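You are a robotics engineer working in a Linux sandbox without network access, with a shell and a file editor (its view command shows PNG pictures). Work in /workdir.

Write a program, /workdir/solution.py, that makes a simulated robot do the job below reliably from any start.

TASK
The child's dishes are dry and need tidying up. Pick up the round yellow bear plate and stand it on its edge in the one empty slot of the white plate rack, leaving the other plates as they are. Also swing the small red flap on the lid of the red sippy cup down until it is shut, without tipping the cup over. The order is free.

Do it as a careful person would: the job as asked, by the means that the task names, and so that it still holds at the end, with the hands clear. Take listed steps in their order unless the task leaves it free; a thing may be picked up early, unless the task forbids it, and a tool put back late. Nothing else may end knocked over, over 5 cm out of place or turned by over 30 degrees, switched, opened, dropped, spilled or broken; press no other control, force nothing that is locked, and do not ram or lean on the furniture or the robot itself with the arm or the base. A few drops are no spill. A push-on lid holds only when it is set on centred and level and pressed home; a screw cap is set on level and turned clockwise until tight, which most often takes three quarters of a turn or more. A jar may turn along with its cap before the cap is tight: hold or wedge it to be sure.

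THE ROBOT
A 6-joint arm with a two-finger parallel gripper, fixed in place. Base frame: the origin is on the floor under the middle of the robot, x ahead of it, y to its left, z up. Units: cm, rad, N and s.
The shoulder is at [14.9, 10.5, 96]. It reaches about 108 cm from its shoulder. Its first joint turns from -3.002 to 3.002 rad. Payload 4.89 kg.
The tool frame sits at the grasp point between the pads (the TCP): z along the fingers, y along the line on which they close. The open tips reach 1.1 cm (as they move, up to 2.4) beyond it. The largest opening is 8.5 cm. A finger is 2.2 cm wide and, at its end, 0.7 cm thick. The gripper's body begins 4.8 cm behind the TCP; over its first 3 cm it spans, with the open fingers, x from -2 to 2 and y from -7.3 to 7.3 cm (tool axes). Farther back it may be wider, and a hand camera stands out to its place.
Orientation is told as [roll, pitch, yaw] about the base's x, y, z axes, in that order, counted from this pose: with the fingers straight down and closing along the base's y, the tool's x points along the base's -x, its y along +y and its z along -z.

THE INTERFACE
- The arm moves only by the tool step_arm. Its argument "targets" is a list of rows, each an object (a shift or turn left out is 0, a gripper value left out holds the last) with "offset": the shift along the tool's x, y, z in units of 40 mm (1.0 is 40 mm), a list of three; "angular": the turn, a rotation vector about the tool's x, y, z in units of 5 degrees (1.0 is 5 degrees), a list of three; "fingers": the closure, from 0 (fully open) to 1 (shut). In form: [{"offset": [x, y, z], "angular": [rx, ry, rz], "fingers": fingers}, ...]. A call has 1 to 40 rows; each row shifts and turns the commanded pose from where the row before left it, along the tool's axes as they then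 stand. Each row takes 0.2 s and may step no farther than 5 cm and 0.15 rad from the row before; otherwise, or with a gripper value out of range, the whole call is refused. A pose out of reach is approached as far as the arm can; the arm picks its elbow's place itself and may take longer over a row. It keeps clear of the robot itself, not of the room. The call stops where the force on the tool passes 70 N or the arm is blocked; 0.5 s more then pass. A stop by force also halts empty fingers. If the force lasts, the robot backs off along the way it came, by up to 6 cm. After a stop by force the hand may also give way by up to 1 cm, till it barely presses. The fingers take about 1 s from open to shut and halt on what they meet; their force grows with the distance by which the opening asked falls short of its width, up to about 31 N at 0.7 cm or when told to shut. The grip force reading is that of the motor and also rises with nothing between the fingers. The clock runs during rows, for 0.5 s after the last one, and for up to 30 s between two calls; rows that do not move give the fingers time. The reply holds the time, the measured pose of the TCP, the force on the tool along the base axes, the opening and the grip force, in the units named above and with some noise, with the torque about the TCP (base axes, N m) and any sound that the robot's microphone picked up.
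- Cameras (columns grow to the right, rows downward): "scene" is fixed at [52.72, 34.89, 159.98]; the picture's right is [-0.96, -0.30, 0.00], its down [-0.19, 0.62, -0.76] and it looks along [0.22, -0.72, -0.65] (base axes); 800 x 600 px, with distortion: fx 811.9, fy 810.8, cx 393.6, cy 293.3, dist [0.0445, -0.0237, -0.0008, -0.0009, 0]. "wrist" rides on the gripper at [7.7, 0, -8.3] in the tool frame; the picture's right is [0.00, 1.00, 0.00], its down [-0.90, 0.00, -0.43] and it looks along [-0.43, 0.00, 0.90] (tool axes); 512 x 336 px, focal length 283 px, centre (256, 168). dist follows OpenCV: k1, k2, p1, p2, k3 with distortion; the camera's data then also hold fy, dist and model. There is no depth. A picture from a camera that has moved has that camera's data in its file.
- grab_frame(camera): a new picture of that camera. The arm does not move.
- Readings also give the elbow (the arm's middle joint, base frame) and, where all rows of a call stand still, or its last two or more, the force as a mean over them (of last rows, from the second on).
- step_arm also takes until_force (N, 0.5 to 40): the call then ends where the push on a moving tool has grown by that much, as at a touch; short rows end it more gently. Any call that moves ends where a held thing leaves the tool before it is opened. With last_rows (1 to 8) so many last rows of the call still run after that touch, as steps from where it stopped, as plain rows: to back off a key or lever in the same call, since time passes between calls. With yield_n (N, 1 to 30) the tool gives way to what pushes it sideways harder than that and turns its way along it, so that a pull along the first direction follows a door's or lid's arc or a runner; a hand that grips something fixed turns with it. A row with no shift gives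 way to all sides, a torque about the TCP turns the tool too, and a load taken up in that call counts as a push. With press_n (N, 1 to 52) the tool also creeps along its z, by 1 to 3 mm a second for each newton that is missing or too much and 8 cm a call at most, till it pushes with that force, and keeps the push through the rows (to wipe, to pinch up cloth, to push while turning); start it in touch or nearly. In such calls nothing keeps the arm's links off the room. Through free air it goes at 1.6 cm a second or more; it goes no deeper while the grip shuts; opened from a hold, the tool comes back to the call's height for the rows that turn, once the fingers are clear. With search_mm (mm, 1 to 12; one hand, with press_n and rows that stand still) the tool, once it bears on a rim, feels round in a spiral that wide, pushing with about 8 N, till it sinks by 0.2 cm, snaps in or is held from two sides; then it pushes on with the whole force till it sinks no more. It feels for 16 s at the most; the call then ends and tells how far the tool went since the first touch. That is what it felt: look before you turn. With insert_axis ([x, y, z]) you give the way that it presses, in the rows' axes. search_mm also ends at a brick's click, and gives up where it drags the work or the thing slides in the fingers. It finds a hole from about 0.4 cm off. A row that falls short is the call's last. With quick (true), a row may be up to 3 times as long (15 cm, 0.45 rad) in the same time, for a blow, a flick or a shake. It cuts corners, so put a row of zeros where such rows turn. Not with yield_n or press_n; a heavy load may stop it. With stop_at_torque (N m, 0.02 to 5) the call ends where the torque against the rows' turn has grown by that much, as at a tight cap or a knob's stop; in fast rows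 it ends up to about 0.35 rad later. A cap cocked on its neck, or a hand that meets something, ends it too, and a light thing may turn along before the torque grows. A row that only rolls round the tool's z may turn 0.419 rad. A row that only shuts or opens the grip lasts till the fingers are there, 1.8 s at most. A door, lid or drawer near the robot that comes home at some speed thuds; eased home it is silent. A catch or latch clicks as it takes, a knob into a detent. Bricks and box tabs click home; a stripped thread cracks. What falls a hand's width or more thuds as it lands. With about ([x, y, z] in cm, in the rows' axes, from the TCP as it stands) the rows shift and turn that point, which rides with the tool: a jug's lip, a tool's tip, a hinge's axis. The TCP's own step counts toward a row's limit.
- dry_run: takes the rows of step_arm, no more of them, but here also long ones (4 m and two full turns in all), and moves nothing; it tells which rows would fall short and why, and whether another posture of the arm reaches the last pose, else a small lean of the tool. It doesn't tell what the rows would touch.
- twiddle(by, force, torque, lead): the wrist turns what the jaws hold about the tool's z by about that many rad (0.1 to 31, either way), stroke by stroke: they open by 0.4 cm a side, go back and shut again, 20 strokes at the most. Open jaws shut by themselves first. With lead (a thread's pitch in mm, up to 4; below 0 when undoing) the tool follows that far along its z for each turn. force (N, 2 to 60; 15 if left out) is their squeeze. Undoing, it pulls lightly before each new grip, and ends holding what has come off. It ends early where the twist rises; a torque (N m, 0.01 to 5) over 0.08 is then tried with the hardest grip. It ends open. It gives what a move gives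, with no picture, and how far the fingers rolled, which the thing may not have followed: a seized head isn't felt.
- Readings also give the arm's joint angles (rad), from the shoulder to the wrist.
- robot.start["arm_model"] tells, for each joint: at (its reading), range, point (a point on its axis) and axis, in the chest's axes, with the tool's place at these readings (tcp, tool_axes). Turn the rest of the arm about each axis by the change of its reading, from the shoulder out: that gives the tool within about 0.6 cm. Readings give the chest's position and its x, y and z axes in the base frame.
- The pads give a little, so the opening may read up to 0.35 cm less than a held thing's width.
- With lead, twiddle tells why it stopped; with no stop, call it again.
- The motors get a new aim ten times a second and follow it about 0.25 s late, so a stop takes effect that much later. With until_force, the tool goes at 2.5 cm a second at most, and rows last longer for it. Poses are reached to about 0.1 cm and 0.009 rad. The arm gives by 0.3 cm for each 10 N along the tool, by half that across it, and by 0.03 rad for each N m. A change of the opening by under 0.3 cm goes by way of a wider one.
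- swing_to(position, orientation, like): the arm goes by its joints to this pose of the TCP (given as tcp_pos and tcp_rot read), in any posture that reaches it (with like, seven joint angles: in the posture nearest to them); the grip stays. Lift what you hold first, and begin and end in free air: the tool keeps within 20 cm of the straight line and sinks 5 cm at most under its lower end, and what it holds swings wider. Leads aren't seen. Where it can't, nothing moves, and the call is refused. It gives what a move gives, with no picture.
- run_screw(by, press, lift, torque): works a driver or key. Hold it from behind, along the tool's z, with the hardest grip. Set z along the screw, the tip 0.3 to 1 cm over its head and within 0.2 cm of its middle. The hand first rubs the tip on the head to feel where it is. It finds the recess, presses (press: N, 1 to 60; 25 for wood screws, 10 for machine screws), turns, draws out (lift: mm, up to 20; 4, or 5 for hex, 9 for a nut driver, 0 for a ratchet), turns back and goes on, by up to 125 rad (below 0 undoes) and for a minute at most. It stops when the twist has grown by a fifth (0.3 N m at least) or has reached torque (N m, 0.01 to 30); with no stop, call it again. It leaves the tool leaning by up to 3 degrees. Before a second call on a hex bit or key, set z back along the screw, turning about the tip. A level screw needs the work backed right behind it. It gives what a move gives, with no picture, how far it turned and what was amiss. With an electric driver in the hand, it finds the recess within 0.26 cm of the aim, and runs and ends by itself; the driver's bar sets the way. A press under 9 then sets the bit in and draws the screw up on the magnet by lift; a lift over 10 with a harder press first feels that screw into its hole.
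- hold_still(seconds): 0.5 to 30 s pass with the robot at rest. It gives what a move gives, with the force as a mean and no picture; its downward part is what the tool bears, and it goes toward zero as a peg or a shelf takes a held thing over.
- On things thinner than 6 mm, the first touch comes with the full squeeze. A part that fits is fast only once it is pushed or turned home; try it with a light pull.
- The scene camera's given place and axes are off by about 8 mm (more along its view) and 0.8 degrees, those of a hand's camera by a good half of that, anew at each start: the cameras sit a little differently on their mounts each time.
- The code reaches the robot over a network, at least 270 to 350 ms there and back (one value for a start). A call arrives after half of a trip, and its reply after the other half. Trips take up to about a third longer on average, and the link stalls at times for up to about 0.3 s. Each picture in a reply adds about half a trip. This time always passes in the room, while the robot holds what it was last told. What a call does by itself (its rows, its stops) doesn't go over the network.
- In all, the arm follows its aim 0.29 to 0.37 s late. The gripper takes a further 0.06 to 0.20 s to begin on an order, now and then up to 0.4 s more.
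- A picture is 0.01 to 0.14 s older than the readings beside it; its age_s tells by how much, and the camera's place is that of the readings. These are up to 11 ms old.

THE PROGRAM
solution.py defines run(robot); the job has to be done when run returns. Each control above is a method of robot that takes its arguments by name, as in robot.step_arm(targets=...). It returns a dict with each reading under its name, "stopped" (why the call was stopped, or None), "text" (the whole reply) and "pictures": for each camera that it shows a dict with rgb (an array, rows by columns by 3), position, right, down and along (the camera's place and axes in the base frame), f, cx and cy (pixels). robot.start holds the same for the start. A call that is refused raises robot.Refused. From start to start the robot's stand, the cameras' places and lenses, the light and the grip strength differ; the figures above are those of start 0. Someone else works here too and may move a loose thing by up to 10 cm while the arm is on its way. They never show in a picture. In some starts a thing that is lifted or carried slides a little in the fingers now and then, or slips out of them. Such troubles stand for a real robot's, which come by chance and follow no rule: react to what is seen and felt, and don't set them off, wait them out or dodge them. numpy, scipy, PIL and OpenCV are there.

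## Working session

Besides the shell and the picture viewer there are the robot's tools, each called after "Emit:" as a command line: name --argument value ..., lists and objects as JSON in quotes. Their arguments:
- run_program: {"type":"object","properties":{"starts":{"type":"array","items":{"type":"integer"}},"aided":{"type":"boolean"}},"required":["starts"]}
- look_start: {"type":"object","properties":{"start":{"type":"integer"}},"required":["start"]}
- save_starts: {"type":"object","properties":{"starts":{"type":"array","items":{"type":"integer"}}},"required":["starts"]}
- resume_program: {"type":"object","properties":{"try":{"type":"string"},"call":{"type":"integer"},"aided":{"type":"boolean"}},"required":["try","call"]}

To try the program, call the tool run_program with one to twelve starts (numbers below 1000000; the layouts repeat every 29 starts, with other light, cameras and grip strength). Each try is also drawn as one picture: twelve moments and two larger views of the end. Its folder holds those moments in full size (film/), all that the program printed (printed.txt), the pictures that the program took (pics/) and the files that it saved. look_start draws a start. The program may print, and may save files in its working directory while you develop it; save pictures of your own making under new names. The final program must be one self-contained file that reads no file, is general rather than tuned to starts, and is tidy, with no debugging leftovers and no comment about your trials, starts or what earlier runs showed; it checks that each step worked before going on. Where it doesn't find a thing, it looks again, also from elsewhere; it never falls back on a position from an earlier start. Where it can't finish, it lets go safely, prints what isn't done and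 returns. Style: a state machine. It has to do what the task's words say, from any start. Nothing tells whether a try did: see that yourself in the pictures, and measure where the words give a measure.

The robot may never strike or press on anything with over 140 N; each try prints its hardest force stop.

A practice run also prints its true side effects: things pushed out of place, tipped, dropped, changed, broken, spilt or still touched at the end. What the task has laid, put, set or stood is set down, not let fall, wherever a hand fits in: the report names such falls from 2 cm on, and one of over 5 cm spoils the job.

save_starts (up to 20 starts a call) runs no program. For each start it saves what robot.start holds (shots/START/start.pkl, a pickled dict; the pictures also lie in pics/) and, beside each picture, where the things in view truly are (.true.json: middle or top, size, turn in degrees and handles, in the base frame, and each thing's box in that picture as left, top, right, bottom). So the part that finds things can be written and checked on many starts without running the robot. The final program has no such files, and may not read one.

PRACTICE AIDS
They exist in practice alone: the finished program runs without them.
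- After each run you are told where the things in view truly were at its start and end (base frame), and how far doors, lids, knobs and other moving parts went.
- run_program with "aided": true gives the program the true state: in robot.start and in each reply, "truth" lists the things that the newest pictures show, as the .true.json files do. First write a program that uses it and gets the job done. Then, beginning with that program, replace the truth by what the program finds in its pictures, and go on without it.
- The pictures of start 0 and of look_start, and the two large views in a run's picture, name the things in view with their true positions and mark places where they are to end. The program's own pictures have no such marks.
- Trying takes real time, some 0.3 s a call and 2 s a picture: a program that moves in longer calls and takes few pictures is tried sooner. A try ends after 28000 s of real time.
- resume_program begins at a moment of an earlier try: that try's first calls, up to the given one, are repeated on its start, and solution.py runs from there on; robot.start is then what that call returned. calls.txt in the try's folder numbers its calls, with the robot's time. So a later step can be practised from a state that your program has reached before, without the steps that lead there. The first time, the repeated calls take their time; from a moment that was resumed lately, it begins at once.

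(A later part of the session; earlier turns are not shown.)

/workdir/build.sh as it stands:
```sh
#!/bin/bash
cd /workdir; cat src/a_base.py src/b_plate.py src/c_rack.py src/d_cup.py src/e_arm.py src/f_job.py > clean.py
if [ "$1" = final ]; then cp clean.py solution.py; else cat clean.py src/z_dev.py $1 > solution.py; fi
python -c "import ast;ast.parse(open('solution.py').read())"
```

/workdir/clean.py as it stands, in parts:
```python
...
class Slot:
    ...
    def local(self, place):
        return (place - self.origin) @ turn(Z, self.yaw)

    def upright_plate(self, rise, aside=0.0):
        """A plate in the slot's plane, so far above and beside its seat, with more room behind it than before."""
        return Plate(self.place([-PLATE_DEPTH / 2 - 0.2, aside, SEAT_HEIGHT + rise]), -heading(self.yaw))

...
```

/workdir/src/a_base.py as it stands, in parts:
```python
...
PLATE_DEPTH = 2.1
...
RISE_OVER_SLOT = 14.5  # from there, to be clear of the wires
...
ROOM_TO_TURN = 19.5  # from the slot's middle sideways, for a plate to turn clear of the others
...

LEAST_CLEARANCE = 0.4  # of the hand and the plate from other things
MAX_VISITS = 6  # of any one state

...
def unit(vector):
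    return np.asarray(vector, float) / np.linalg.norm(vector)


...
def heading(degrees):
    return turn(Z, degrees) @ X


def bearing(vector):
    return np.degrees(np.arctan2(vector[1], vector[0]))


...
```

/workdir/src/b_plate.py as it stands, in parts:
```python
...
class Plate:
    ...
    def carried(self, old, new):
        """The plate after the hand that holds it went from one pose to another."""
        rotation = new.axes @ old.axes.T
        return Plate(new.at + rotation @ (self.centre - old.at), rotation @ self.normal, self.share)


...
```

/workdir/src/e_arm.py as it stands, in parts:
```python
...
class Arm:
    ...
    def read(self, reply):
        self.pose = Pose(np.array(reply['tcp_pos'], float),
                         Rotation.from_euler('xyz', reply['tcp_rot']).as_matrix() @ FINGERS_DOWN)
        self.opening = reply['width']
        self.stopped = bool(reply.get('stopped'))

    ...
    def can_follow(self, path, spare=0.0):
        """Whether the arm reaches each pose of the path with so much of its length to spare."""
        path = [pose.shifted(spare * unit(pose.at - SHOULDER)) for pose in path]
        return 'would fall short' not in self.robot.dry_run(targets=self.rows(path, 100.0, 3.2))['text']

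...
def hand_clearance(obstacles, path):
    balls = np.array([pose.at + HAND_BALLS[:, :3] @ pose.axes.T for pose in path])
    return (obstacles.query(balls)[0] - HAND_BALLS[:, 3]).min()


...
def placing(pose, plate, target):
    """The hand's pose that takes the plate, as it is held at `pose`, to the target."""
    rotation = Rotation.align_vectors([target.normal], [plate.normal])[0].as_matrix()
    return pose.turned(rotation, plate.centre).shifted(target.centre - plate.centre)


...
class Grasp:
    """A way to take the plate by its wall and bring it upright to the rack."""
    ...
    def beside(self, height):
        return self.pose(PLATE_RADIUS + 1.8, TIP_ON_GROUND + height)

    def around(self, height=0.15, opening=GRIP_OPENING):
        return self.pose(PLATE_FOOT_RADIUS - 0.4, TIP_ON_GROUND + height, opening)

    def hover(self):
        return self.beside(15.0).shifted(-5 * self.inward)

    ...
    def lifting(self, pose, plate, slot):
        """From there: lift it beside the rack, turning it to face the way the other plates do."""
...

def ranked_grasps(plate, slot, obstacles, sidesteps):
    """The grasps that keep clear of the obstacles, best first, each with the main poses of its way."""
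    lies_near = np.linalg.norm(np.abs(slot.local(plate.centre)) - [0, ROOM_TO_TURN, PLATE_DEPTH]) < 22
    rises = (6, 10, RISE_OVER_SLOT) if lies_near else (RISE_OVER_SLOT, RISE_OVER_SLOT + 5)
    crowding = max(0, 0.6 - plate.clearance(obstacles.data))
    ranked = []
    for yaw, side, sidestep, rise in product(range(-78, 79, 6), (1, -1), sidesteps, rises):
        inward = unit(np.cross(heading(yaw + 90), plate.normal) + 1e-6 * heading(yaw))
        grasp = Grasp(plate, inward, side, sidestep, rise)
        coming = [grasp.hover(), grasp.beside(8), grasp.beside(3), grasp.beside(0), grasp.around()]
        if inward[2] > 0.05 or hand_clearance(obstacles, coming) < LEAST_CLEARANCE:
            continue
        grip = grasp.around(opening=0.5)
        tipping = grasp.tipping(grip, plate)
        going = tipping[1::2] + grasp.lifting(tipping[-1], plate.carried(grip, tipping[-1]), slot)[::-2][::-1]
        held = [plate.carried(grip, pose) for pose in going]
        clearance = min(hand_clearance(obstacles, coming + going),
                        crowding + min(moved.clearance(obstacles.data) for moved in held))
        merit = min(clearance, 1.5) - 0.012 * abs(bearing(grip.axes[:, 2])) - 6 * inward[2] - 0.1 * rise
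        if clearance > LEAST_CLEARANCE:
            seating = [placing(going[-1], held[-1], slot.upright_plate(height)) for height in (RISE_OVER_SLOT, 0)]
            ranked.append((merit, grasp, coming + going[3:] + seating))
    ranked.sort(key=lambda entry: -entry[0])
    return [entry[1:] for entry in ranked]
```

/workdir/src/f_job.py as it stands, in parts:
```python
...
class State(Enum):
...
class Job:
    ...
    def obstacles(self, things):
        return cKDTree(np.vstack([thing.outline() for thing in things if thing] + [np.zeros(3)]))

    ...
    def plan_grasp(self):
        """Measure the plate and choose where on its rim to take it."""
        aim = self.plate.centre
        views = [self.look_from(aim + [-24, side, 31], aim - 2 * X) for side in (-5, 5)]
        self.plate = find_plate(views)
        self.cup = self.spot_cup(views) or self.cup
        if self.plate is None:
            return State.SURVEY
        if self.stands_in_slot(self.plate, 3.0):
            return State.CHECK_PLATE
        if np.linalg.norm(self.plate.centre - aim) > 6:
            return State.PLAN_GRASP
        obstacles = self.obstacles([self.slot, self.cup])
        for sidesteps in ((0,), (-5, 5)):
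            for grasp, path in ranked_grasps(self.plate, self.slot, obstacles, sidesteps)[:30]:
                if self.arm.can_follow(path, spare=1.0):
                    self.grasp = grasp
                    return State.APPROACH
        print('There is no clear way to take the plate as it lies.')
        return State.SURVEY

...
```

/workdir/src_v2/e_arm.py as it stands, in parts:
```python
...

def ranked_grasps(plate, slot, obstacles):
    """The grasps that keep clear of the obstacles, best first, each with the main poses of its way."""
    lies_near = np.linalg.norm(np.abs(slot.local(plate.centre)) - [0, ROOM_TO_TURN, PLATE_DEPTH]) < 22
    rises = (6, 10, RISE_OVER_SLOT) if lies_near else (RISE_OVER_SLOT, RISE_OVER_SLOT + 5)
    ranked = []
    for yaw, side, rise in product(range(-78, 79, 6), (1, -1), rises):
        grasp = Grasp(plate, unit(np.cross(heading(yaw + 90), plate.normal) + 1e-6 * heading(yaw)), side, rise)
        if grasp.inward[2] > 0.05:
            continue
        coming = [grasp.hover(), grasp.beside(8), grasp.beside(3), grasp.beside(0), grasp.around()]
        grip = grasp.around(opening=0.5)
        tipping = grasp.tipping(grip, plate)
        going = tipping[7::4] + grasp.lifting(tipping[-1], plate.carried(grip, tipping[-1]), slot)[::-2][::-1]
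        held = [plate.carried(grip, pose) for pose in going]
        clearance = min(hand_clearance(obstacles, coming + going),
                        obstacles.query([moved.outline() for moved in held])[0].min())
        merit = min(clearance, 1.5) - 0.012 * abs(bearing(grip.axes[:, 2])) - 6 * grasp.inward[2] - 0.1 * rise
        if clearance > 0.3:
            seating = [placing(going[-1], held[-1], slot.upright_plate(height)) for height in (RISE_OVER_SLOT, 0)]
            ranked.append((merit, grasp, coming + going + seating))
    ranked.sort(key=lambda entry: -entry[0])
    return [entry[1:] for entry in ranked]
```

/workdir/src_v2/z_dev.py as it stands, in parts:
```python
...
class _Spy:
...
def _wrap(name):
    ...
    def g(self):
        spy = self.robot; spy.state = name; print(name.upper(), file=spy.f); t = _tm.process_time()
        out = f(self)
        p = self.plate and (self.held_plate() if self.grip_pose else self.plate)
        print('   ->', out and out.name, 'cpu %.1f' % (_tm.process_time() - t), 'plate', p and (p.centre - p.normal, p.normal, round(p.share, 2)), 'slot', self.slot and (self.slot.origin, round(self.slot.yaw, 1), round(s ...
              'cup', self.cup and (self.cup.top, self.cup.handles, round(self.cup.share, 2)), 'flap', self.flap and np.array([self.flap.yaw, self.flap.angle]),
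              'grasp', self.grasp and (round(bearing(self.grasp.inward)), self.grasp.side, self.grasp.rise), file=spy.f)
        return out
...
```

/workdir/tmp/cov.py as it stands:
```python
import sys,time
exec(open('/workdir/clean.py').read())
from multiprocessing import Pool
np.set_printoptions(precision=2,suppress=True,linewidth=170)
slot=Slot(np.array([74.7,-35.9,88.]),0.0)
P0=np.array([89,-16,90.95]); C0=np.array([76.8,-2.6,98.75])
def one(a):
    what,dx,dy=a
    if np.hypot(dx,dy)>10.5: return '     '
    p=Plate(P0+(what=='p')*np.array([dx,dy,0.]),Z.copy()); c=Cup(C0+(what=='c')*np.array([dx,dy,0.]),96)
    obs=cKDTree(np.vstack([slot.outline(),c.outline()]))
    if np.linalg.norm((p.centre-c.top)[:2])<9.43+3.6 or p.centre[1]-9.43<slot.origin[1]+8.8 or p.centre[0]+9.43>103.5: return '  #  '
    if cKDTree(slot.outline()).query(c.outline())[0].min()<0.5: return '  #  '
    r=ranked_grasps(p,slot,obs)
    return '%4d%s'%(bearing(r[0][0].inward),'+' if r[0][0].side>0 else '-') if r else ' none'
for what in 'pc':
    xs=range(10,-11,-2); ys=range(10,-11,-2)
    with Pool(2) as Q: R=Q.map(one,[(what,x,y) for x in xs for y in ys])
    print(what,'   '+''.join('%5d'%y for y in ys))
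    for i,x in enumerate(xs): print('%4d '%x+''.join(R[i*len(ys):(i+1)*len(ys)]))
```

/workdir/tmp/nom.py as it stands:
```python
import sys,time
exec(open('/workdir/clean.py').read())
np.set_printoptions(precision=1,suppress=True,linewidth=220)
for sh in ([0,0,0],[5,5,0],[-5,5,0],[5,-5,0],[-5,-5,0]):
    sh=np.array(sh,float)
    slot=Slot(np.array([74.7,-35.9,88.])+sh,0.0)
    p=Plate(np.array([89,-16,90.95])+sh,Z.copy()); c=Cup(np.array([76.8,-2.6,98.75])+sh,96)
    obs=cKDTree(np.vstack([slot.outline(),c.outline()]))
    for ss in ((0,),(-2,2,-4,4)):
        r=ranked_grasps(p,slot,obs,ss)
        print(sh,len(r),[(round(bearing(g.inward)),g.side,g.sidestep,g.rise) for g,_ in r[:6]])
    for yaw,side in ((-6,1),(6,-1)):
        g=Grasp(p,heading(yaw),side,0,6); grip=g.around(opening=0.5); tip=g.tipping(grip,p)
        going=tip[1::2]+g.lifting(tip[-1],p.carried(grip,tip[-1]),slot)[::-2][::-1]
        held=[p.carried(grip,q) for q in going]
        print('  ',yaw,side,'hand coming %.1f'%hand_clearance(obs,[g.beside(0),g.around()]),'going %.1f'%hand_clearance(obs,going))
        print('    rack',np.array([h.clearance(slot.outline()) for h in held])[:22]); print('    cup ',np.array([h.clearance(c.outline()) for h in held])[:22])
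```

```bash
cd /workdir && python - <<'E'
def sub(path, old, new):
    s=open(path).read(); assert s.count(old)==1,(path,old,s.count(old)); open(path,'w').write(s.replace(old,new))
s=open('src/e_arm.py').read()
i=s.index('def ranked_grasps')
s=s[:i]+'''def ranked_grasps(plate, slot, obstacles):
    """The grasps that keep clear of the obstacles, best first, each with the main poses of its way."""
    lies_near = np.linalg.norm(np.abs(slot.local(plate.centre)) - [0, ROOM_TO_TURN, PLATE_DEPTH]) < 22
    rises = (6, 10, RISE_OVER_SLOT) if lies_near else (RISE_OVER_SLOT, RISE_OVER_SLOT + 5)
    crowding = max(0, 0.8 - plate.clearance(obstacles.data))
    ranked = []
    for yaw, side, sidestep, rise in product(range(-78, 79, 6), (1, -1), (0, -2, 2, -4.5, 4.5), rises):
        inward = unit(np.cross(heading(yaw + 90), plate.normal) + 1e-6 * heading(yaw))
        grasp = Grasp(plate, inward, side, sidestep, rise)
        coming = [grasp.hover(), grasp.beside(8), grasp.beside(3), grasp.beside(0), grasp.around()]
        if inward[2] > 0.05 or hand_clearance(obstacles, coming) < LEAST_CLEARANCE:
            continue
        grip = grasp.around(opening=0.5)
        tipping = grasp.tipping(grip, plate)
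        going = tipping[1::2] + grasp.lifting(tipping[-1], plate.carried(grip, tipping[-1]), slot)[::-2][::-1]
        held = [plate.carried(grip, pose) for pose in going]
        clearance = min(hand_clearance(obstacles, coming + going),
                        crowding + min(moved.clearance(obstacles.data) for moved in held))
        effort = 0.012 * abs(bearing(grip.axes[:, 2])) + 6 * inward[2] + 0.3 * abs(sidestep) + 0.1 * rise
        if clearance > LEAST_CLEARANCE:
            seating = [placing(going[-1], held[-1], slot.upright_plate(height)) for height in (RISE_OVER_SLOT, 0)]
            ranked.append((effort - min(clearance, 1.5), grasp, coming + going[3:] + seating))
    ranked.sort(key=lambda entry: entry[0])
    return [entry[1:] for entry in ranked]
'''
open('src/e_arm.py','w').write(s)
sub('src/f_job.py','''        obstacles = self.obstacles([self.slot, self.cup])
        for sidesteps in ((0,), (-5, 5)):
            for grasp, path in ranked_grasps(self.plate, self.slot, obstacles, sidesteps)[:30]:
                if self.arm.can_follow(path, spare=1.0):
                    self.grasp = grasp
                    return State.APPROACH
''','''        for grasp, path in ranked_grasps(self.plate, self.slot, self.obstacles([self.slot, self.cup]))[:80]:
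            if self.arm.can_follow(path, spare=1.0):
                self.grasp = grasp
                return State.APPROACH
''')
sub('tmp/nom.py','''    for ss in ((0,),(-2,2,-4,4)):
        r=ranked_grasps(p,slot,obs,ss)
        print(sh,len(r),[(round(bearing(g.inward)),g.side,g.sidestep,g.rise) for g,_ in r[:6]])
''','''    t=time.time(); r=ranked_grasps(p,slot,obs)
    print(sh,len(r),'%.1fs'%(time.time()-t),[(round(bearing(g.inward)),g.side,g.sidestep,g.rise) for g,_ in r[:6]]); continue
''')
sub('tmp/cov.py',"""'%4d%s'%(bearing(r[0][0].inward),'+' if r[0][0].side>0 else '-') if r""","""'%3.0f%s%s'%(bearing(r[0][0].inward),'+' if r[0][0].side>0 else '-',' ' if not r[0][0].sidestep else 'L' if r[0][0].sidestep>0 else 'R') if r""")
E
./build.sh && python tmp/nom.py && time python tmp/cov.py
```

```text
[0. 0. 0.] 52 1.5s [(-6, 1, 0, 6), (0, 1, 2, 6), (-6, 1, 2, 6), (6, -1, 2, 6), (0, 1, 0, 6), (12, -1, 2, 6)]
[5. 5. 0.] 51 1.5s [(-6, 1, 0, 6), (6, -1, 0, 6), (0, 1, 0, 6), (12, -1, 0, 6), (0, 1, 0, 10), (-6, 1, 0, 10)]
[-5.  5.  0.] 49 1.5s [(-6, 1, 0, 6), (0, 1, 2, 6), (-6, 1, 2, 6), (6, -1, 2, 6), (0, 1, 0, 6), (12, -1, 2, 6)]
[ 5. -5.  0.] 3 1.4s [(-12, 1, -2, 6), (-12, 1, -2, 10), (-12, 1, -2, 14.5)]
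[-5. -5.  0.] 52 1.4s [(-6, 1, 0, 6), (0, 1, 2, 6), (-6, 1, 2, 6), (6, -1, 2, 6), (0, 1, 0, 6), (12, -1, 2, 6)]
p       10    8    6    4    2    0   -2   -4   -6   -8  -10
  10                       #    #    #                      
   8             #    #    #    #    #    #    #            
   6        #    #    #    #    #    #    #    #    #       
   4       30+  18+  12+   6+  -6+   #    #    #    #       
   2 -54-  24+  18+  12+  18-  -0+   #    #    #    #    #  
   0   #   36-  12+   6+  -0+  -6+   #    #    #    #    #  
  -2   #    #    #   -0+  -6+ -12+   #    #    #    #    #  
  -4        #    #    #   -0+  -6+   #    #    #    #       
  -6        #    #    #    #   -6+   #    #    #    #       
  -8             #    #    #   -0+R  #    #    #            
 -10                       #   none  #                      
c       10    8    6    4    2    0   -2   -4   -6   -8  -10
  10                      -0+  none  #                      
   8           -18+ -24+   6-  -0+R  #    #    #            
   6      -18+ -18+ -18+  -6+  -6+   #    #    #    #       
   4      -18+ -18+ -18+ -18+  -6+  -0+   #    #    #       
   2 -18+ -18+ -18+ -18+ -12+ -12+  -6+  -0+   #    #    #  
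   0 -18+ -18+ -18+ -18+ -12+  -6+  -0+L  6+L-72-R-66-R  #  
  -2 -18+ -18+ -18+ -12+  -6+  -0+L -0+ -78-R-72-R-66-R-54- 
  -4      -18+ -18+ -12+ -12+  -0+L-72- -72- -66- -60-      
  -6      -18+ -18+ -12+  -6+  -0+L -0+ -66- -60- -60-      
  -8           -18+ -12+  -6+  -0+L-60- -60- -54-           
 -10                     -12+  -6+ -54-                     
real	1m40.104s
user	3m7.713s
sys	0m0.115s
```

```bash
cd /workdir && python - <<'E'
def sub(path, old, new):
    s=open(path).read(); assert s.count(old)==1,(path,old,s.count(old)); open(path,'w').write(s.replace(old,new))
sub('src/e_arm.py',"hand_clearance(obstacles, coming) < LEAST_CLEARANCE:","hand_clearance(obstacles, coming) < 0.3:")
sub('src/e_arm.py',"""        effort = 0.012 * abs(bearing(grip.axes[:, 2])) + 6 * inward[2] + 0.3 * abs(sidestep) + 0.1 * rise
        if clearance > LEAST_CLEARANCE:
            seating = [placing(going[-1], held[-1], slot.upright_plate(height)) for height in (RISE_OVER_SLOT, 0)]
            ranked.append((effort - min(clearance, 1.5), grasp, coming + going[3:] + seating))
""","""        if clearance > 0:
            effort = 0.012 * abs(bearing(grip.axes[:, 2])) + 6 * inward[2] + 0.3 * abs(sidestep) + 0.1 * rise
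            risk = np.interp(clearance, [0, 0.6, 1.5], [4, 0.9, 0])
            seating = [placing(going[-1], held[-1], slot.upright_plate(height)) for height in (RISE_OVER_SLOT, 0)]
            ranked.append((effort + risk, grasp, coming + going[3:] + seating))
""")
sub('src/a_base.py',"""LEAST_CLEARANCE = 0.4  # of the hand and the plate from other things
""","")
sub('src/z_dev.py',"self.grasp.side, self.grasp.rise)","self.grasp.side, self.grasp.sidestep, self.grasp.rise)")
E
./build.sh && python tmp/nom.py; cat tmp/t.py; grep -n "TEST\|^[A-Z_]*$\|TRUTH" runs/024_start68/moves.txt | cut -c1-140 | head -60
```

```text
[0. 0. 0.] 69 1.4s [(-6, 1, 0, 6), (0, 1, 2, 6), (-6, 1, 2, 6), (6, -1, 2, 6), (0, 1, 0, 6), (12, -1, 2, 6)]
[5. 5. 0.] 63 1.4s [(-6, 1, 0, 6), (6, -1, 0, 6), (0, 1, 0, 6), (12, -1, 0, 6), (0, 1, 0, 10), (-6, 1, 0, 10)]
[-5.  5.  0.] 69 1.4s [(-6, 1, 0, 6), (0, 1, 2, 6), (-6, 1, 2, 6), (6, -1, 2, 6), (0, 1, 0, 6), (12, -1, 2, 6)]
[ 5. -5.  0.] 10 1.3s [(-12, 1, -2, 6), (-12, 1, -2, 10), (-6, 1, -2, 6), (-12, 1, -2, 14.5), (-6, 1, -2, 10), (-6, 1, -2, 14.5)]
[-5. -5.  0.] 70 1.3s [(-6, 1, 0, 6), (0, 1, 2, 6), (-6, 1, 2, 6), (6, -1, 2, 6), (0, 1, 0, 6), (12, -1, 2, 6)]

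CUPS = {'66': ([77.48, 8.09, 98.81], 259.2), '61': ([76.8, -2.62, 98.8], 184)}
MODE = 'fork'; LEAN = 15
ARC = [(-1.3, 1.75), (-0.9, 1.75), (-0.5, 1.75), (0.15, 1.65), (0.7, 1.35), (1.15, 0.9), (1.45, 0.4), (1.55, -0.5)]
2:TEST ('move', 3, 7)
3:SURVEY
5:      TRUTH yellow bear plate [ 94.  -11.   89.9] -90.0 0 None
6:      TRUTH front plate rack slot [ 79.7 -30.9  89.7] -90.0 None None
7:      TRUTH sippy cup flap [ 81.6   2.4 100.1] None None 110.0
8:      TRUTH sippy cup lid [81.8  2.4 95.1] -86.0 0 None
13:MEASURE_SLOT
21:PLAN_GRASP
28:APPROACH
37:GRIP
46:      TRUTH yellow bear plate [ 94.9 -11.3  90.1] -92.0 2 None
48:TIP_UP
51:      TRUTH yellow bear plate [ 89.6 -10.8  95.1] -96.0 46 None
54:PUT_BACK
56:      TRUTH yellow bear plate [89.4 -3.7 95.7] -96.0 49 None
59:      TRUTH yellow bear plate [94.4 -4.1 93.6] -95.0 21 None
62:      TRUTH yellow bear plate [94.6 -4.1 94.1] -94.0 19 None
66:WITHDRAW
71:SURVEY
73:      TRUTH yellow bear plate [93.9 -4.  89.9] -93.0 0 None
78:MEASURE_SLOT
80:PLAN_GRASP
87:APPROACH
96:GRIP
105:      TRUTH yellow bear plate [94.6 -3.6 89.9] -92.0 0 None
107:TIP_UP
110:      TRUTH yellow bear plate [89.9 -4.9 95.1] -84.0 47 None
111:      TRUTH sippy cup flap [ 79.6   3.6 100.3] None None 110.1
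112:      TRUTH sippy cup lid [80.6  3.  95.5] -88.0 12 None
114:LIFT
118:      TRUTH yellow bear plate [ 79.4 -11.6 105. ] 90.0 90 None
119:      TRUTH sippy cup flap [ 81.6   2.2 100.1] None None 110.1
120:      TRUTH sippy cup lid [81.7  2.2 95.1] -89.0 0 None
122:ENTER
127:SEAT
130:RELEASE
135:CHECK_PLATE
139:CHECK_FLAP
142:      TRUTH yellow bear plate [ 80.2 -30.9  98.8] 88.0 85 None
146:SHUT_FLAP
155:CHECK_FLAP
158:      TRUTH sippy cup flap [80.1  2.2 99.3] None None -0.0
162:FINISH
```

```bash
cd /workdir && cat > tmp/t.py <<'E'
TESTS = {'68': ('move', 3, 7), '69': ('move', 3, 6), '70': ('move', -7, 0), '71': ('move', 0, 4)}
E
cat x3.py tmp/t.py > tmp/x.py; ./build.sh tmp/x.py
```

```text
(no output)
```

Emit:
run_program --starts '[68,69,70,71]' --aided true

```text
start 68: the program ran to its end; ended at 192 s after 101 calls; force stops 0; side effects: none; picture: runs/030_start68/film.png
truly, at the start (base frame, cm): yellow bear plate middle [94.0, -11.0, 89.9], turned -90.0 degrees; front plate rack slot top [79.7, -30.9, 89.7], turned -90.0 degrees; sippy cup flap middle [81.6, 2.4, 100.1], turned to 110.0 degrees (shut 0.0, open 120.0); sippy cup lid middle [81.8, 2.4, 95.1], turned -86.0 degrees; red sippy cup middle [81.8, 2.4, 93.2], turned -86.0 degrees
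truly, at the end (base frame, cm): yellow bear plate middle [95.8, -3.7, 89.9], turned -76.0 degrees; front plate rack slot top [79.7, -30.9, 89.7], turned -90.0 degrees; sippy cup flap middle [80.3, 2.2, 99.3], turned to -0.0 degrees (shut 0.0, open 120.0); sippy cup lid middle [81.9, 2.5, 95.1], turned -80.0 degrees; red sippy cup middle [81.9, 2.5, 93.2], turned -80.0 degrees; drying rack rod middle [87.3, 6.4, 88.4], turned to 0.0 degrees (shut -60.0, open 75.0); drying rack rod middle [87.3, 4.6, 88.4], turned to -0.0 degrees (shut -60.0, open 75.0); drying rack rod middle [87.3, 8.3, 88.4], turned to -0.0 degrees (shut -60.0, open 75.0); drying rack rod middle [87.3, 2.7, 88.4], turned to 0.0 degrees (shut -60.0, open 75.0); drying rack rod middle [87.3, 10.1, 88.4], turned to 0.0 degrees (shut -60.0, open 75.0); drying rack rod middle [87.3, 0.9, 88.4], turned to -0.0 degrees (shut -60.0, open 75.0); drying rack rod middle [87.3, -1.0, 88.4], turned to 0.0 degrees (shut -60.0, open 75.0); drying rack rod middle [87.3, -2.9, 88.4], turned to -0.0 degrees (shut -60.0, open 75.0); drying rack rod middle [87.3, -4.7, 88.4], turned to 0.0 degrees (shut -60.0, open 75.0); roll-up drying rack middle [87.3, -6.6, 88.4], turned -90.0 degrees; drying rack rod middle [87.3, -8.4, 88.4], turned to -0.0 degrees (shut -60.0, open 75.0)
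truly, parts that move: sippy cup flap turns from 0 (shut) to 120 (open) degrees: 110 at the start, -0 to 114.3 on the way, -0 at the end; drying rack rod turns from -60 (shut) to 75 (open) degrees: 0 at the start, 0 to 0 on the way, 0 at the end; drying rack rod turns from -60 (shut) to 75 (open) degrees: -0 at the start, -0 to -0 on the way, -0 at the end; drying rack rod turns from -60 (shut) to 75 (open) degrees: -0 at the start, -0 to -0 on the way, -0 at the end; drying rack rod turns from -60 (shut) to 75 (open) degrees: 0 at the start, 0 to 0 on the way, -0 at the end; drying rack rod turns from -60 (shut) to 75 (open) degrees: -0 at the start, -0 to -0 on the way, 0 at the end; drying rack rod turns from -60 (shut) to 75 (open) degrees: 0 at the start, 0 to 0 on the way, -0 at the end; drying rack rod turns from -60 (shut) to 75 (open) degrees: 0 at the start, 0 to 0 on the way, -0 at the end
There is no clear way to take the plate as it lies.
There is no clear way to take the plate as it lies.
There is no clear way to take the plate as it lies.
There is no clear way to take the plate as it lies.
There is no clear way to take the plate as it lies.
Not done: the yellow plate does not stand in the rack (too many attempts at SURVEY).

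start 69: the program ran to its end; ended at 209 s after 97 calls; force stops 0; side effects: none; picture: runs/030_start69/film.png
truly, at the start (base frame, cm): yellow bear plate middle [84.0, -11.0, 89.9], turned -90.0 degrees; front plate rack slot top [69.7, -30.9, 89.7], turned -90.0 degrees; sippy cup flap middle [71.6, 2.4, 100.1], turned to 110.0 degrees (shut 0.0, open 120.0); sippy cup lid middle [71.8, 2.4, 95.1], turned -86.0 degrees; red sippy cup middle [71.8, 2.4, 93.2], turned -86.0 degrees; brown eared plate middle [74.3, -31.1, 99.0], turned -90.0 degrees; roll-up drying rack middle [77.3, -6.6, 88.4], turned -90.0 degrees; drying rack rod middle [77.3, -4.7, 88.4], turned to 0.0 degrees (shut -60.0, open 75.0); drying rack rod middle [77.3, -8.4, 88.4], turned to -0.0 degrees (shut -60.0, open 75.0); drying rack rod middle [77.3, -2.9, 88.4], turned to 0.0 degrees (shut -60.0, open 75.0); drying rack rod middle [77.3, -10.3, 88.4], turned to 0.0 degrees (shut -60.0, open 75.0); drying rack rod middle [77.3, -1.0, 88.4], turned to -0.0 degrees (shut -60.0, open 75.0); drying rack rod middle [77.3, -12.2, 88.4], turned to -0.0 degrees (shut -60.0, open 75.0); drying rack rod middle [77.3, 0.8, 88.4], turned to 0.0 degrees (shut -60.0, open 75.0); drying rack rod middle [77.3, -14.0, 88.4], turned to 0.0 degrees (shut -60.0, open 75.0); drying rack rod middle [77.3, 2.7, 88.4], turned to -0.0 degrees (shut -60.0, open 75.0)
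truly, at the end (base frame, cm): yellow bear plate middle [70.1, -30.9, 98.9], turned 88.0 degrees; front plate rack slot top [69.7, -30.9, 89.7], turned -90.0 degrees; sippy cup flap middle [69.9, 2.7, 99.3], turned to -0.0 degrees (shut 0.0, open 120.0); sippy cup lid middle [71.5, 2.7, 95.1], turned -90.0 degrees; red sippy cup middle [71.5, 2.7, 93.2], turned -90.0 degrees; tap spout middle [88.5, 19.1, 116.5], turned to 0.0 degrees (shut -35.0, open 75.0); drying rack rod middle [77.3, 6.4, 88.4], turned to -0.0 degrees (shut -60.0, open 75.0); drying rack rod middle [77.3, 4.6, 88.4], turned to -0.0 degrees (shut -60.0, open 75.0); drying rack rod middle [77.3, 8.3, 88.4], turned to 0.0 degrees (shut -60.0, open 75.0); drying rack rod middle [77.3, 2.7, 88.4], turned to 0.0 degrees (shut -60.0, open 75.0); drying rack rod middle [77.3, 10.1, 88.4], turned to -0.0 degrees (shut -60.0, open 75.0); drying rack rod middle [77.3, 0.8, 88.4], turned to -0.0 degrees (shut -60.0, open 75.0); drying rack rod middle [77.3, -1.0, 88.4], turned to -0.0 degrees (shut -60.0, open 75.0); drying rack rod middle [77.3, -2.9, 88.4], turned to 0.0 degrees (shut -60.0, open 75.0); drying rack rod middle [77.3, -4.7, 88.4], turned to -0.0 degrees (shut -60.0, open 75.0); roll-up drying rack middle [77.3, -6.6, 88.4], turned -90.0 degrees
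truly, parts that move: sippy cup flap turns from 0 (shut) to 120 (open) degrees: 110 at the start, -0 to 110.1 on the way, -0 at the end; drying rack rod turns from -60 (shut) to 75 (open) degrees: 0 at the start, 0 to 0.1 on the way, -0 at the end; drying rack rod turns from -60 (shut) to 75 (open) degrees: -0 at the start, -0 to -0 on the way, 0 at the end; drying rack rod turns from -60 (shut) to 75 (open) degrees: 0 at the start, -0.2 to 0 on the way, 0 at the end; drying rack rod turns from -60 (shut) to 75 (open) degrees: 0 at the start, 0 to 0 on the way, -0 at the end; drying rack rod turns from -60 (shut) to 75 (open) degrees: -0 at the start, -0 to 0.1 on the way, -0 at the end; drying rack rod turns from -60 (shut) to 75 (open) degrees: -0 at the start, -0 to -0 on the way, 0 at the end; drying rack rod turns from -60 (shut) to 75 (open) degrees: 0 at the start, 0 to 0 on the way, -0 at the end
Done: the yellow plate stands in the rack and the sippy cup's flap is shut.

start 70: the program ran to its end; ended at 198 s after 92 calls; force stops 0; side effects: none; picture: runs/030_start70/film.png
truly, at the start (base frame, cm): yellow bear plate middle [89.0, -16.0, 89.9], turned -90.0 degrees; front plate rack slot top [74.7, -35.9, 89.7], turned -90.0 degrees; sippy cup flap middle [76.6, -2.6, 100.1], turned to 110.0 degrees (shut 0.0, open 120.0); brown eared plate middle [79.3, -36.1, 99.0], turned -90.0 degrees
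truly, at the end (base frame, cm): yellow bear plate middle [75.1, -35.9, 98.8], turned 88.0 degrees; front plate rack slot top [74.7, -35.9, 89.7], turned -90.0 degrees; sippy cup flap middle [74.6, -2.5, 99.3], turned to -0.0 degrees (shut 0.0, open 120.0); sippy cup lid middle [76.2, -2.9, 95.1], turned -106.0 degrees; red sippy cup middle [76.2, -2.9, 93.2], turned -106.0 degrees; drying rack rod middle [82.3, -0.4, 88.4], turned to 0.0 degrees (shut -60.0, open 75.0); drying rack rod middle [82.3, 1.4, 88.4], turned to -0.0 degrees (shut -60.0, open 75.0); drying rack rod middle [82.3, -2.3, 88.4], turned to 0.0 degrees (shut -60.0, open 75.0); drying rack rod middle [82.3, 3.3, 88.4], turned to 0.0 degrees (shut -60.0, open 75.0); drying rack rod middle [82.3, -4.1, 88.4], turned to -0.0 degrees (shut -60.0, open 75.0); drying rack rod middle [82.3, 5.1, 88.4], turned to -0.0 degrees (shut -60.0, open 75.0); drying rack rod middle [82.3, -6.0, 88.4], turned to -0.0 degrees (shut -60.0, open 75.0); drying rack rod middle [82.3, -7.9, 88.4], turned to 0.0 degrees (shut -60.0, open 75.0); drying rack rod middle [82.3, -9.7, 88.4], turned to -0.0 degrees (shut -60.0, open 75.0); roll-up drying rack middle [82.3, -11.6, 88.4], turned -90.0 degrees; drying rack rod middle [82.3, -13.4, 88.4], turned to -0.0 degrees (shut -60.0, open 75.0)
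truly, parts that move: sippy cup flap turns from 0 (shut) to 120 (open) degrees: 110 at the start, -0 to 110.1 on the way, -0 at the end; drying rack rod turns from -60 (shut) to 75 (open) degrees: -0 at the start, -0 to -0 on the way, 0 at the end; drying rack rod turns from -60 (shut) to 75 (open) degrees: 0 at the start, 0 to 0 on the way, -0 at the end; drying rack rod turns from -60 (shut) to 75 (open) degrees: 0 at the start, 0 to 0 on the way, -0 at the end; drying rack rod turns from -60 (shut) to 75 (open) degrees: -0 at the start, -0 to -0 on the way, 0 at the end; drying rack rod turns from -60 (shut) to 75 (open) degrees: 0 at the start, 0 to 0 on the way, 0 at the end; drying rack rod turns from -60 (shut) to 75 (open) degrees: 0 at the start, 0 to 0 on the way, -0 at the end; drying rack rod turns from -60 (shut) to 75 (open) degrees: -0 at the start, -0 to -0 on the way, -0 at the end
Done: the yellow plate stands in the rack and the sippy cup's flap is shut.

start 71: the program ran to its end; ended at 198 s after 97 calls; force stops 0; side effects: none; picture: runs/030_start71/film.png
truly, at the start (base frame, cm): yellow bear plate middle [94.0, -11.0, 89.9], turned -90.0 degrees; front plate rack slot top [79.7, -30.9, 89.7], turned -90.0 degrees; sippy cup flap middle [81.6, 2.4, 100.1], turned to 110.0 degrees (shut 0.0, open 120.0); sippy cup lid middle [81.8, 2.4, 95.1], turned -86.0 degrees; red sippy cup middle [81.8, 2.4, 93.2], turned -86.0 degrees
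truly, at the end (base frame, cm): yellow bear plate middle [80.2, -30.9, 98.8], turned 90.0 degrees; front plate rack slot top [79.7, -30.9, 89.7], turned -90.0 degrees; sippy cup flap middle [80.0, 2.6, 99.3], turned to -0.0 degrees (shut 0.0, open 120.0); sippy cup lid middle [81.6, 2.5, 95.1], turned -93.0 degrees; red sippy cup middle [81.6, 2.5, 93.2], turned -93.0 degrees; tap spout middle [98.5, 19.2, 116.5], turned to 0.0 degrees (shut -35.0, open 75.0); drying rack rod middle [87.3, 6.4, 88.4], turned to 0.0 degrees (shut -60.0, open 75.0); drying rack rod middle [87.3, 4.6, 88.4], turned to -0.0 degrees (shut -60.0, open 75.0); drying rack rod middle [87.3, 8.3, 88.4], turned to -0.0 degrees (shut -60.0, open 75.0); drying rack rod middle [87.3, 2.7, 88.4], turned to 0.0 degrees (shut -60.0, open 75.0); drying rack rod middle [87.3, 10.1, 88.4], turned to 0.0 degrees (shut -60.0, open 75.0); drying rack rod middle [87.3, 0.9, 88.4], turned to -0.0 degrees (shut -60.0, open 75.0); drying rack rod middle [87.3, -1.0, 88.4], turned to -0.0 degrees (shut -60.0, open 75.0); drying rack rod middle [87.3, -2.8, 88.4], turned to 0.0 degrees (shut -60.0, open 75.0); drying rack rod middle [87.3, -4.7, 88.4], turned to -0.0 degrees (shut -60.0, open 75.0); roll-up drying rack middle [87.3, -6.6, 88.4], turned -90.0 degrees
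truly, parts that move: sippy cup flap turns from 0 (shut) to 120 (open) degrees: 110 at the start, -0 to 110.1 on the way, -0 at the end; drying rack rod turns from -60 (shut) to 75 (open) degrees: -0 at the start, -0.1 to -0 on the way, -0 at the end; drying rack rod turns from -60 (shut) to 75 (open) degrees: 0 at the start, 0 to 0.1 on the way, 0 at the end; drying rack rod turns from -60 (shut) to 75 (open) degrees: 0 at the start, 0 to 0.1 on the way, -0 at the end; drying rack rod turns from -60 (shut) to 75 (open) degrees: -0 at the start, -0.1 to -0 on the way, -0 at the end; drying rack rod turns from -60 (shut) to 75 (open) degrees: 0 at the start, 0 to 0 on the way, 0 at the end; drying rack rod turns from -60 (shut) to 75 (open) degrees: 0 at the start, 0 to 0 on the way, 0 at the end; drying rack rod turns from -60 (shut) to 75 (open) degrees: -0 at the start, -0 to -0 on the way, -0 at the end
Done: the yellow plate stands in the rack and the sippy cup's flap is shut.
```

```bash
cd /workdir && for s in 68 69 70 71; do echo == $s; grep  "^[A-Z_]*$\|TRUTH yellow\|TRUTH sippy cup lid" runs/030_start$s/moves.txt | sed 's/TRUTH//;s/yellow bear//;s/sippy cup//;s/None//' | tr -s ' ' | tr '\n' '|' | cut -c1-1100; echo; grep -A12 "^PLAN_GRASP" runs/030_start$s/moves.txt | grep -- "->" | grep -o "plate.*" | sed 's/array//g' | cut -c1-260 | sed -n 2,3p; grep -c dry runs/030_start$s/moves.txt; done
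```

```text
== 68
SURVEY| plate [ 94. -11. 89.9] -90.0 0 | lid [81.8 2.4 95.1] -86.0 0 |MEASURE_SLOT|PLAN_GRASP|APPROACH|GRIP| plate [ 94.9 -10.7 90. ] -89.0 0 |TIP_UP| plate [ 88.8 -10.5 95.3] -85.0 48 |PUT_BACK| plate [88.7 -3.5 95.9] -85.0 50 | lid [80.7 3.1 95.5] -81.0 12 | plate [93.4 -2.1 94.8] -79.0 26 | lid [81.9 2.5 95.1] -80.0 0 | plate [96.2 -3.8 92.5] -77.0 7 |WITHDRAW|SURVEY| plate [95.8 -3.7 89.9] -76.0 0 |MEASURE_SLOT|PLAN_GRASP|SURVEY|MEASURE_SLOT|PLAN_GRASP|SURVEY|MEASURE_SLOT|PLAN_GRASP|SURVEY|MEASURE_SLOT|PLAN_GRASP|SURVEY|MEASURE_SLOT|PLAN_GRASP|WITHDRAW|CHECK_FLAP|SHUT_FLAP|CHECK_FLAP|FINISH|

plate (([95.61, -3.83, 89.96]), ([-0.01, -0.  ,  1.  ]), np.float64(0.94)) slot (([ 79.72, -30.89,  88.09]), np.float64(-0.1), np.float64(0.86)) cup (([82.02,  2.61, 98.55]), 100, np.float64(0.92)) flap None grasp (6, -1, 0, 6)
plate (([95.88, -4.  , 89.77]), ([-0., -0.,  1.]), np.float64(0.88)) slot (([ 79.72, -30.89,  88.09]), np.float64(-0.1), np.float64(0.86)) cup (([82.73,  2.6 , 97.67]), 100, np.float64(0.95)) flap None grasp (6, -1, 0, 6)
8
== 69
SURVEY| plate [ 84. -11. 89.9] -90.0 0 | lid [71.8 2.4 95.1] -86.0 0 |MEASURE_SLOT|PLAN_GRASP|APPROACH|GRIP| plate [ 85. -11.3 89.9] -90.0 0 |TIP_UP| plate [ 81. -10.6 95.2] -95.0 47 |PUT_BACK| plate [80.6 -4.5 95.8] -96.0 50 | plate [85.2 -5. 93.3] -92.0 22 | plate [85.5 -5. 93.8] -92.0 19 |WITHDRAW|SURVEY| plate [84.5 -4.8 89.9] -92.0 0 | lid [71.5 2.7 95.1] -91.0 0 |MEASURE_SLOT|PLAN_GRASP|APPROACH|GRIP| plate [85.5 -4.6 89.9] -92.0 0 |TIP_UP| plate [81.6 -5.5 95.1] -89.0 46 |LIFT| plate [ 70.2 -11.9 104.3] 86.0 90 |ENTER|SEAT|RELEASE|CHECK_PLATE|CHECK_FLAP| plate [ 70.1 -30.9 98.9] 88.0 85 |SHUT_FLAP|CHECK_FLAP|FINISH|

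plate (([84.17, -4.91, 90.21]), ([ 0., -0.,  1.]), np.float64(0.92)) slot (([ 69.68, -30.93,  88.13]), np.float64(-0.2), np.float64(0.88)) cup (([71.84,  2.97, 98.43]), 88, np.float64(0.91)) flap None grasp (12, 1, 0, 6)
5
== 70
SURVEY| plate [ 89. -16. 89.9] -90.0 0 | lid [76.8 -2.6 95.1] -86.0 0 |MEASURE_SLOT|PLAN_GRASP|APPROACH|GRIP| plate [ 89.7 -16.1 89.9] -90.0 0 |TIP_UP| plate [ 86.3 -14.3 95.2] -90.0 48 |PUT_BACK| plate [ 79.2 -14.3 96.1] -90.0 49 | lid [75.9 -2.1 95.4] -88.0 9 |WITHDRAW|SURVEY| plate [ 82.2 -15.8 89.9] -89.0 0 | lid [76.2 -3. 95.1] -106.0 0 |MEASURE_SLOT|PLAN_GRASP|APPROACH|GRIP| plate [ 82.9 -15.6 89.9] -90.0 0 |TIP_UP| plate [ 79. -16.9 95.4] -85.0 48 |LIFT| plate [ 74.8 -16.2 104.6] 89.0 91 |ENTER|SEAT|RELEASE|CHECK_PLATE|CHECK_FLAP| plate [ 75.1 -35.9 98.8] 88.0 85 |SHUT_FLAP|CHECK_FLAP|FINISH|

plate (([ 81.79, -15.76,  89.93]), ([-0.01, -0.  ,  1.  ]), np.float64(0.97)) slot (([ 74.72, -35.89,  88.03]), np.float64(0.1), np.float64(0.88)) cup (([76.1 , -2.82, 98.78]), 72, np.float64(0.93)) flap None grasp (18, -1, 0, 6)
5
== 71
SURVEY| plate [ 94. -11. 89.9] -90.0 0 | lid [81.8 2.4 95.1] -86.0 0 |MEASURE_SLOT|PLAN_GRASP|APPROACH|GRIP| plate [ 94.8 -11.2 89.9] -90.0 0 |TIP_UP| plate [ 89.8 -10.3 95.2] -95.0 47 |PUT_BACK| plate [89.4 -6.2 95.8] -96.0 50 | plate [93.5 -7.2 92.3] -92.0 14 | plate [93.6 -7.3 92.9] -92.0 11 |WITHDRAW|SURVEY| plate [92.9 -6.9 89.9] -92.0 0 | lid [81.6 2.5 95.1] -93.0 0 |MEASURE_SLOT|PLAN_GRASP|APPROACH|GRIP| plate [93.7 -6.8 89.9] -92.0 0 |TIP_UP| plate [89.8 -6.7 95.1] -90.0 47 |LIFT| plate [ 79.8 -11.6 104.7] 91.0 90 |ENTER|SEAT|RELEASE|CHECK_PLATE|CHECK_FLAP| plate [ 80.2 -30.9 98.8] 90.0 85 |SHUT_FLAP|CHECK_FLAP|FINISH|

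plate (([92.49, -7.05, 90.22]), ([ 0.  , -0.01,  1.  ]), np.float64(0.94)) slot (([ 79.64, -30.9 ,  88.19]), np.float64(-0.5), np.float64(0.86)) cup (([81.98,  2.87, 98.47]), 88, np.float64(0.92)) flap None grasp (0, 1, 0, 6)
5
```

```bash
cd /workdir && sed -i 's/(0, -2, 2, -4.5, 4.5)/(0, -2, 2, -4.5, 4.5, -7.5, 7.5)/' src/e_arm.py && ./build.sh && sed -e 's/74.7,-35.9,88./79.7,-30.9,88./; s/89,-16,90.95/94,-11,90.95/; s/76.8,-2.6,98.75/81.8,2.4,98.75/; s/>103.5/>108.5/' -e "s/' ' if not r\[0\]\[0\].sidestep else 'L' if r\[0\]\[0\].sidestep>0 else 'R'/{0:' ',2:'l',4.5:'L',7.5:'<',-2:'r',-4.5:'R',-7.5:'>'}[r[0][0].sidestep]/" tmp/cov.py > tmp/cov2.py && time python tmp/cov2.py
```

```text
p       10    8    6    4    2    0   -2   -4   -6   -8  -10
  10                       #    #    #                      
   8             #    #    #    #    #    #    #            
   6        #    #    #    #    #    #    #    #    #       
   4      -66->-72-> 12+R  6+  12-   #    #    #    #       
   2  none 24+> 18+R 12+R  6+  12-   #    #    #    #    #  
   0   #   24+R 18+R  6+r -0+  -6+   #    #    #    #    #  
  -2   #    #    #   -0+  -6+ -12+   #    #    #    #    #  
  -4        #    #    #   -0+  -6+   #    #    #    #       
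  -6        #    #    #    #   -0-r  #    #    #    #       
  -8             #    #    #   -0+r  #    #    #            
 -10                       #   24+r  #                      
c       10    8    6    4    2    0   -2   -4   -6   -8  -10
  10                      -0+  -0+   #                      
   8           -12+  12-  -6+r -0+r  #    #    #            
   6      -12+ -12+ -18+ -24+r-18+r  #    #    #    #       
   4      -12+ -12+ -12+ -18+ -18+r-12+r  #    #    #       
   2 -12+ -12+ -12+ -12+ -12+  -6+  -0+r -0+r  #    #    #  
   0 -12+ -12+ -12+ -12+ -12+  -6+  -0+  none none none  #  
  -2 -12+ -12+ -12+ -12+  -6+  -0+  -0+   6+ -66-R-66-> none
  -4      -12+ -12+ -12+  -6+  -0+   6+ -66- -66-R-60-R     
  -6      -12+ -12+  -6+  -6+  -0+  -0+ -66- -60- -54-      
  -8           -12+ -12+  -6+  -0+   6+ -60- -54-           
 -10                     -12+  -6+  -0+                     
real	2m24.895s
user	4m29.616s
sys	0m0.213s
```

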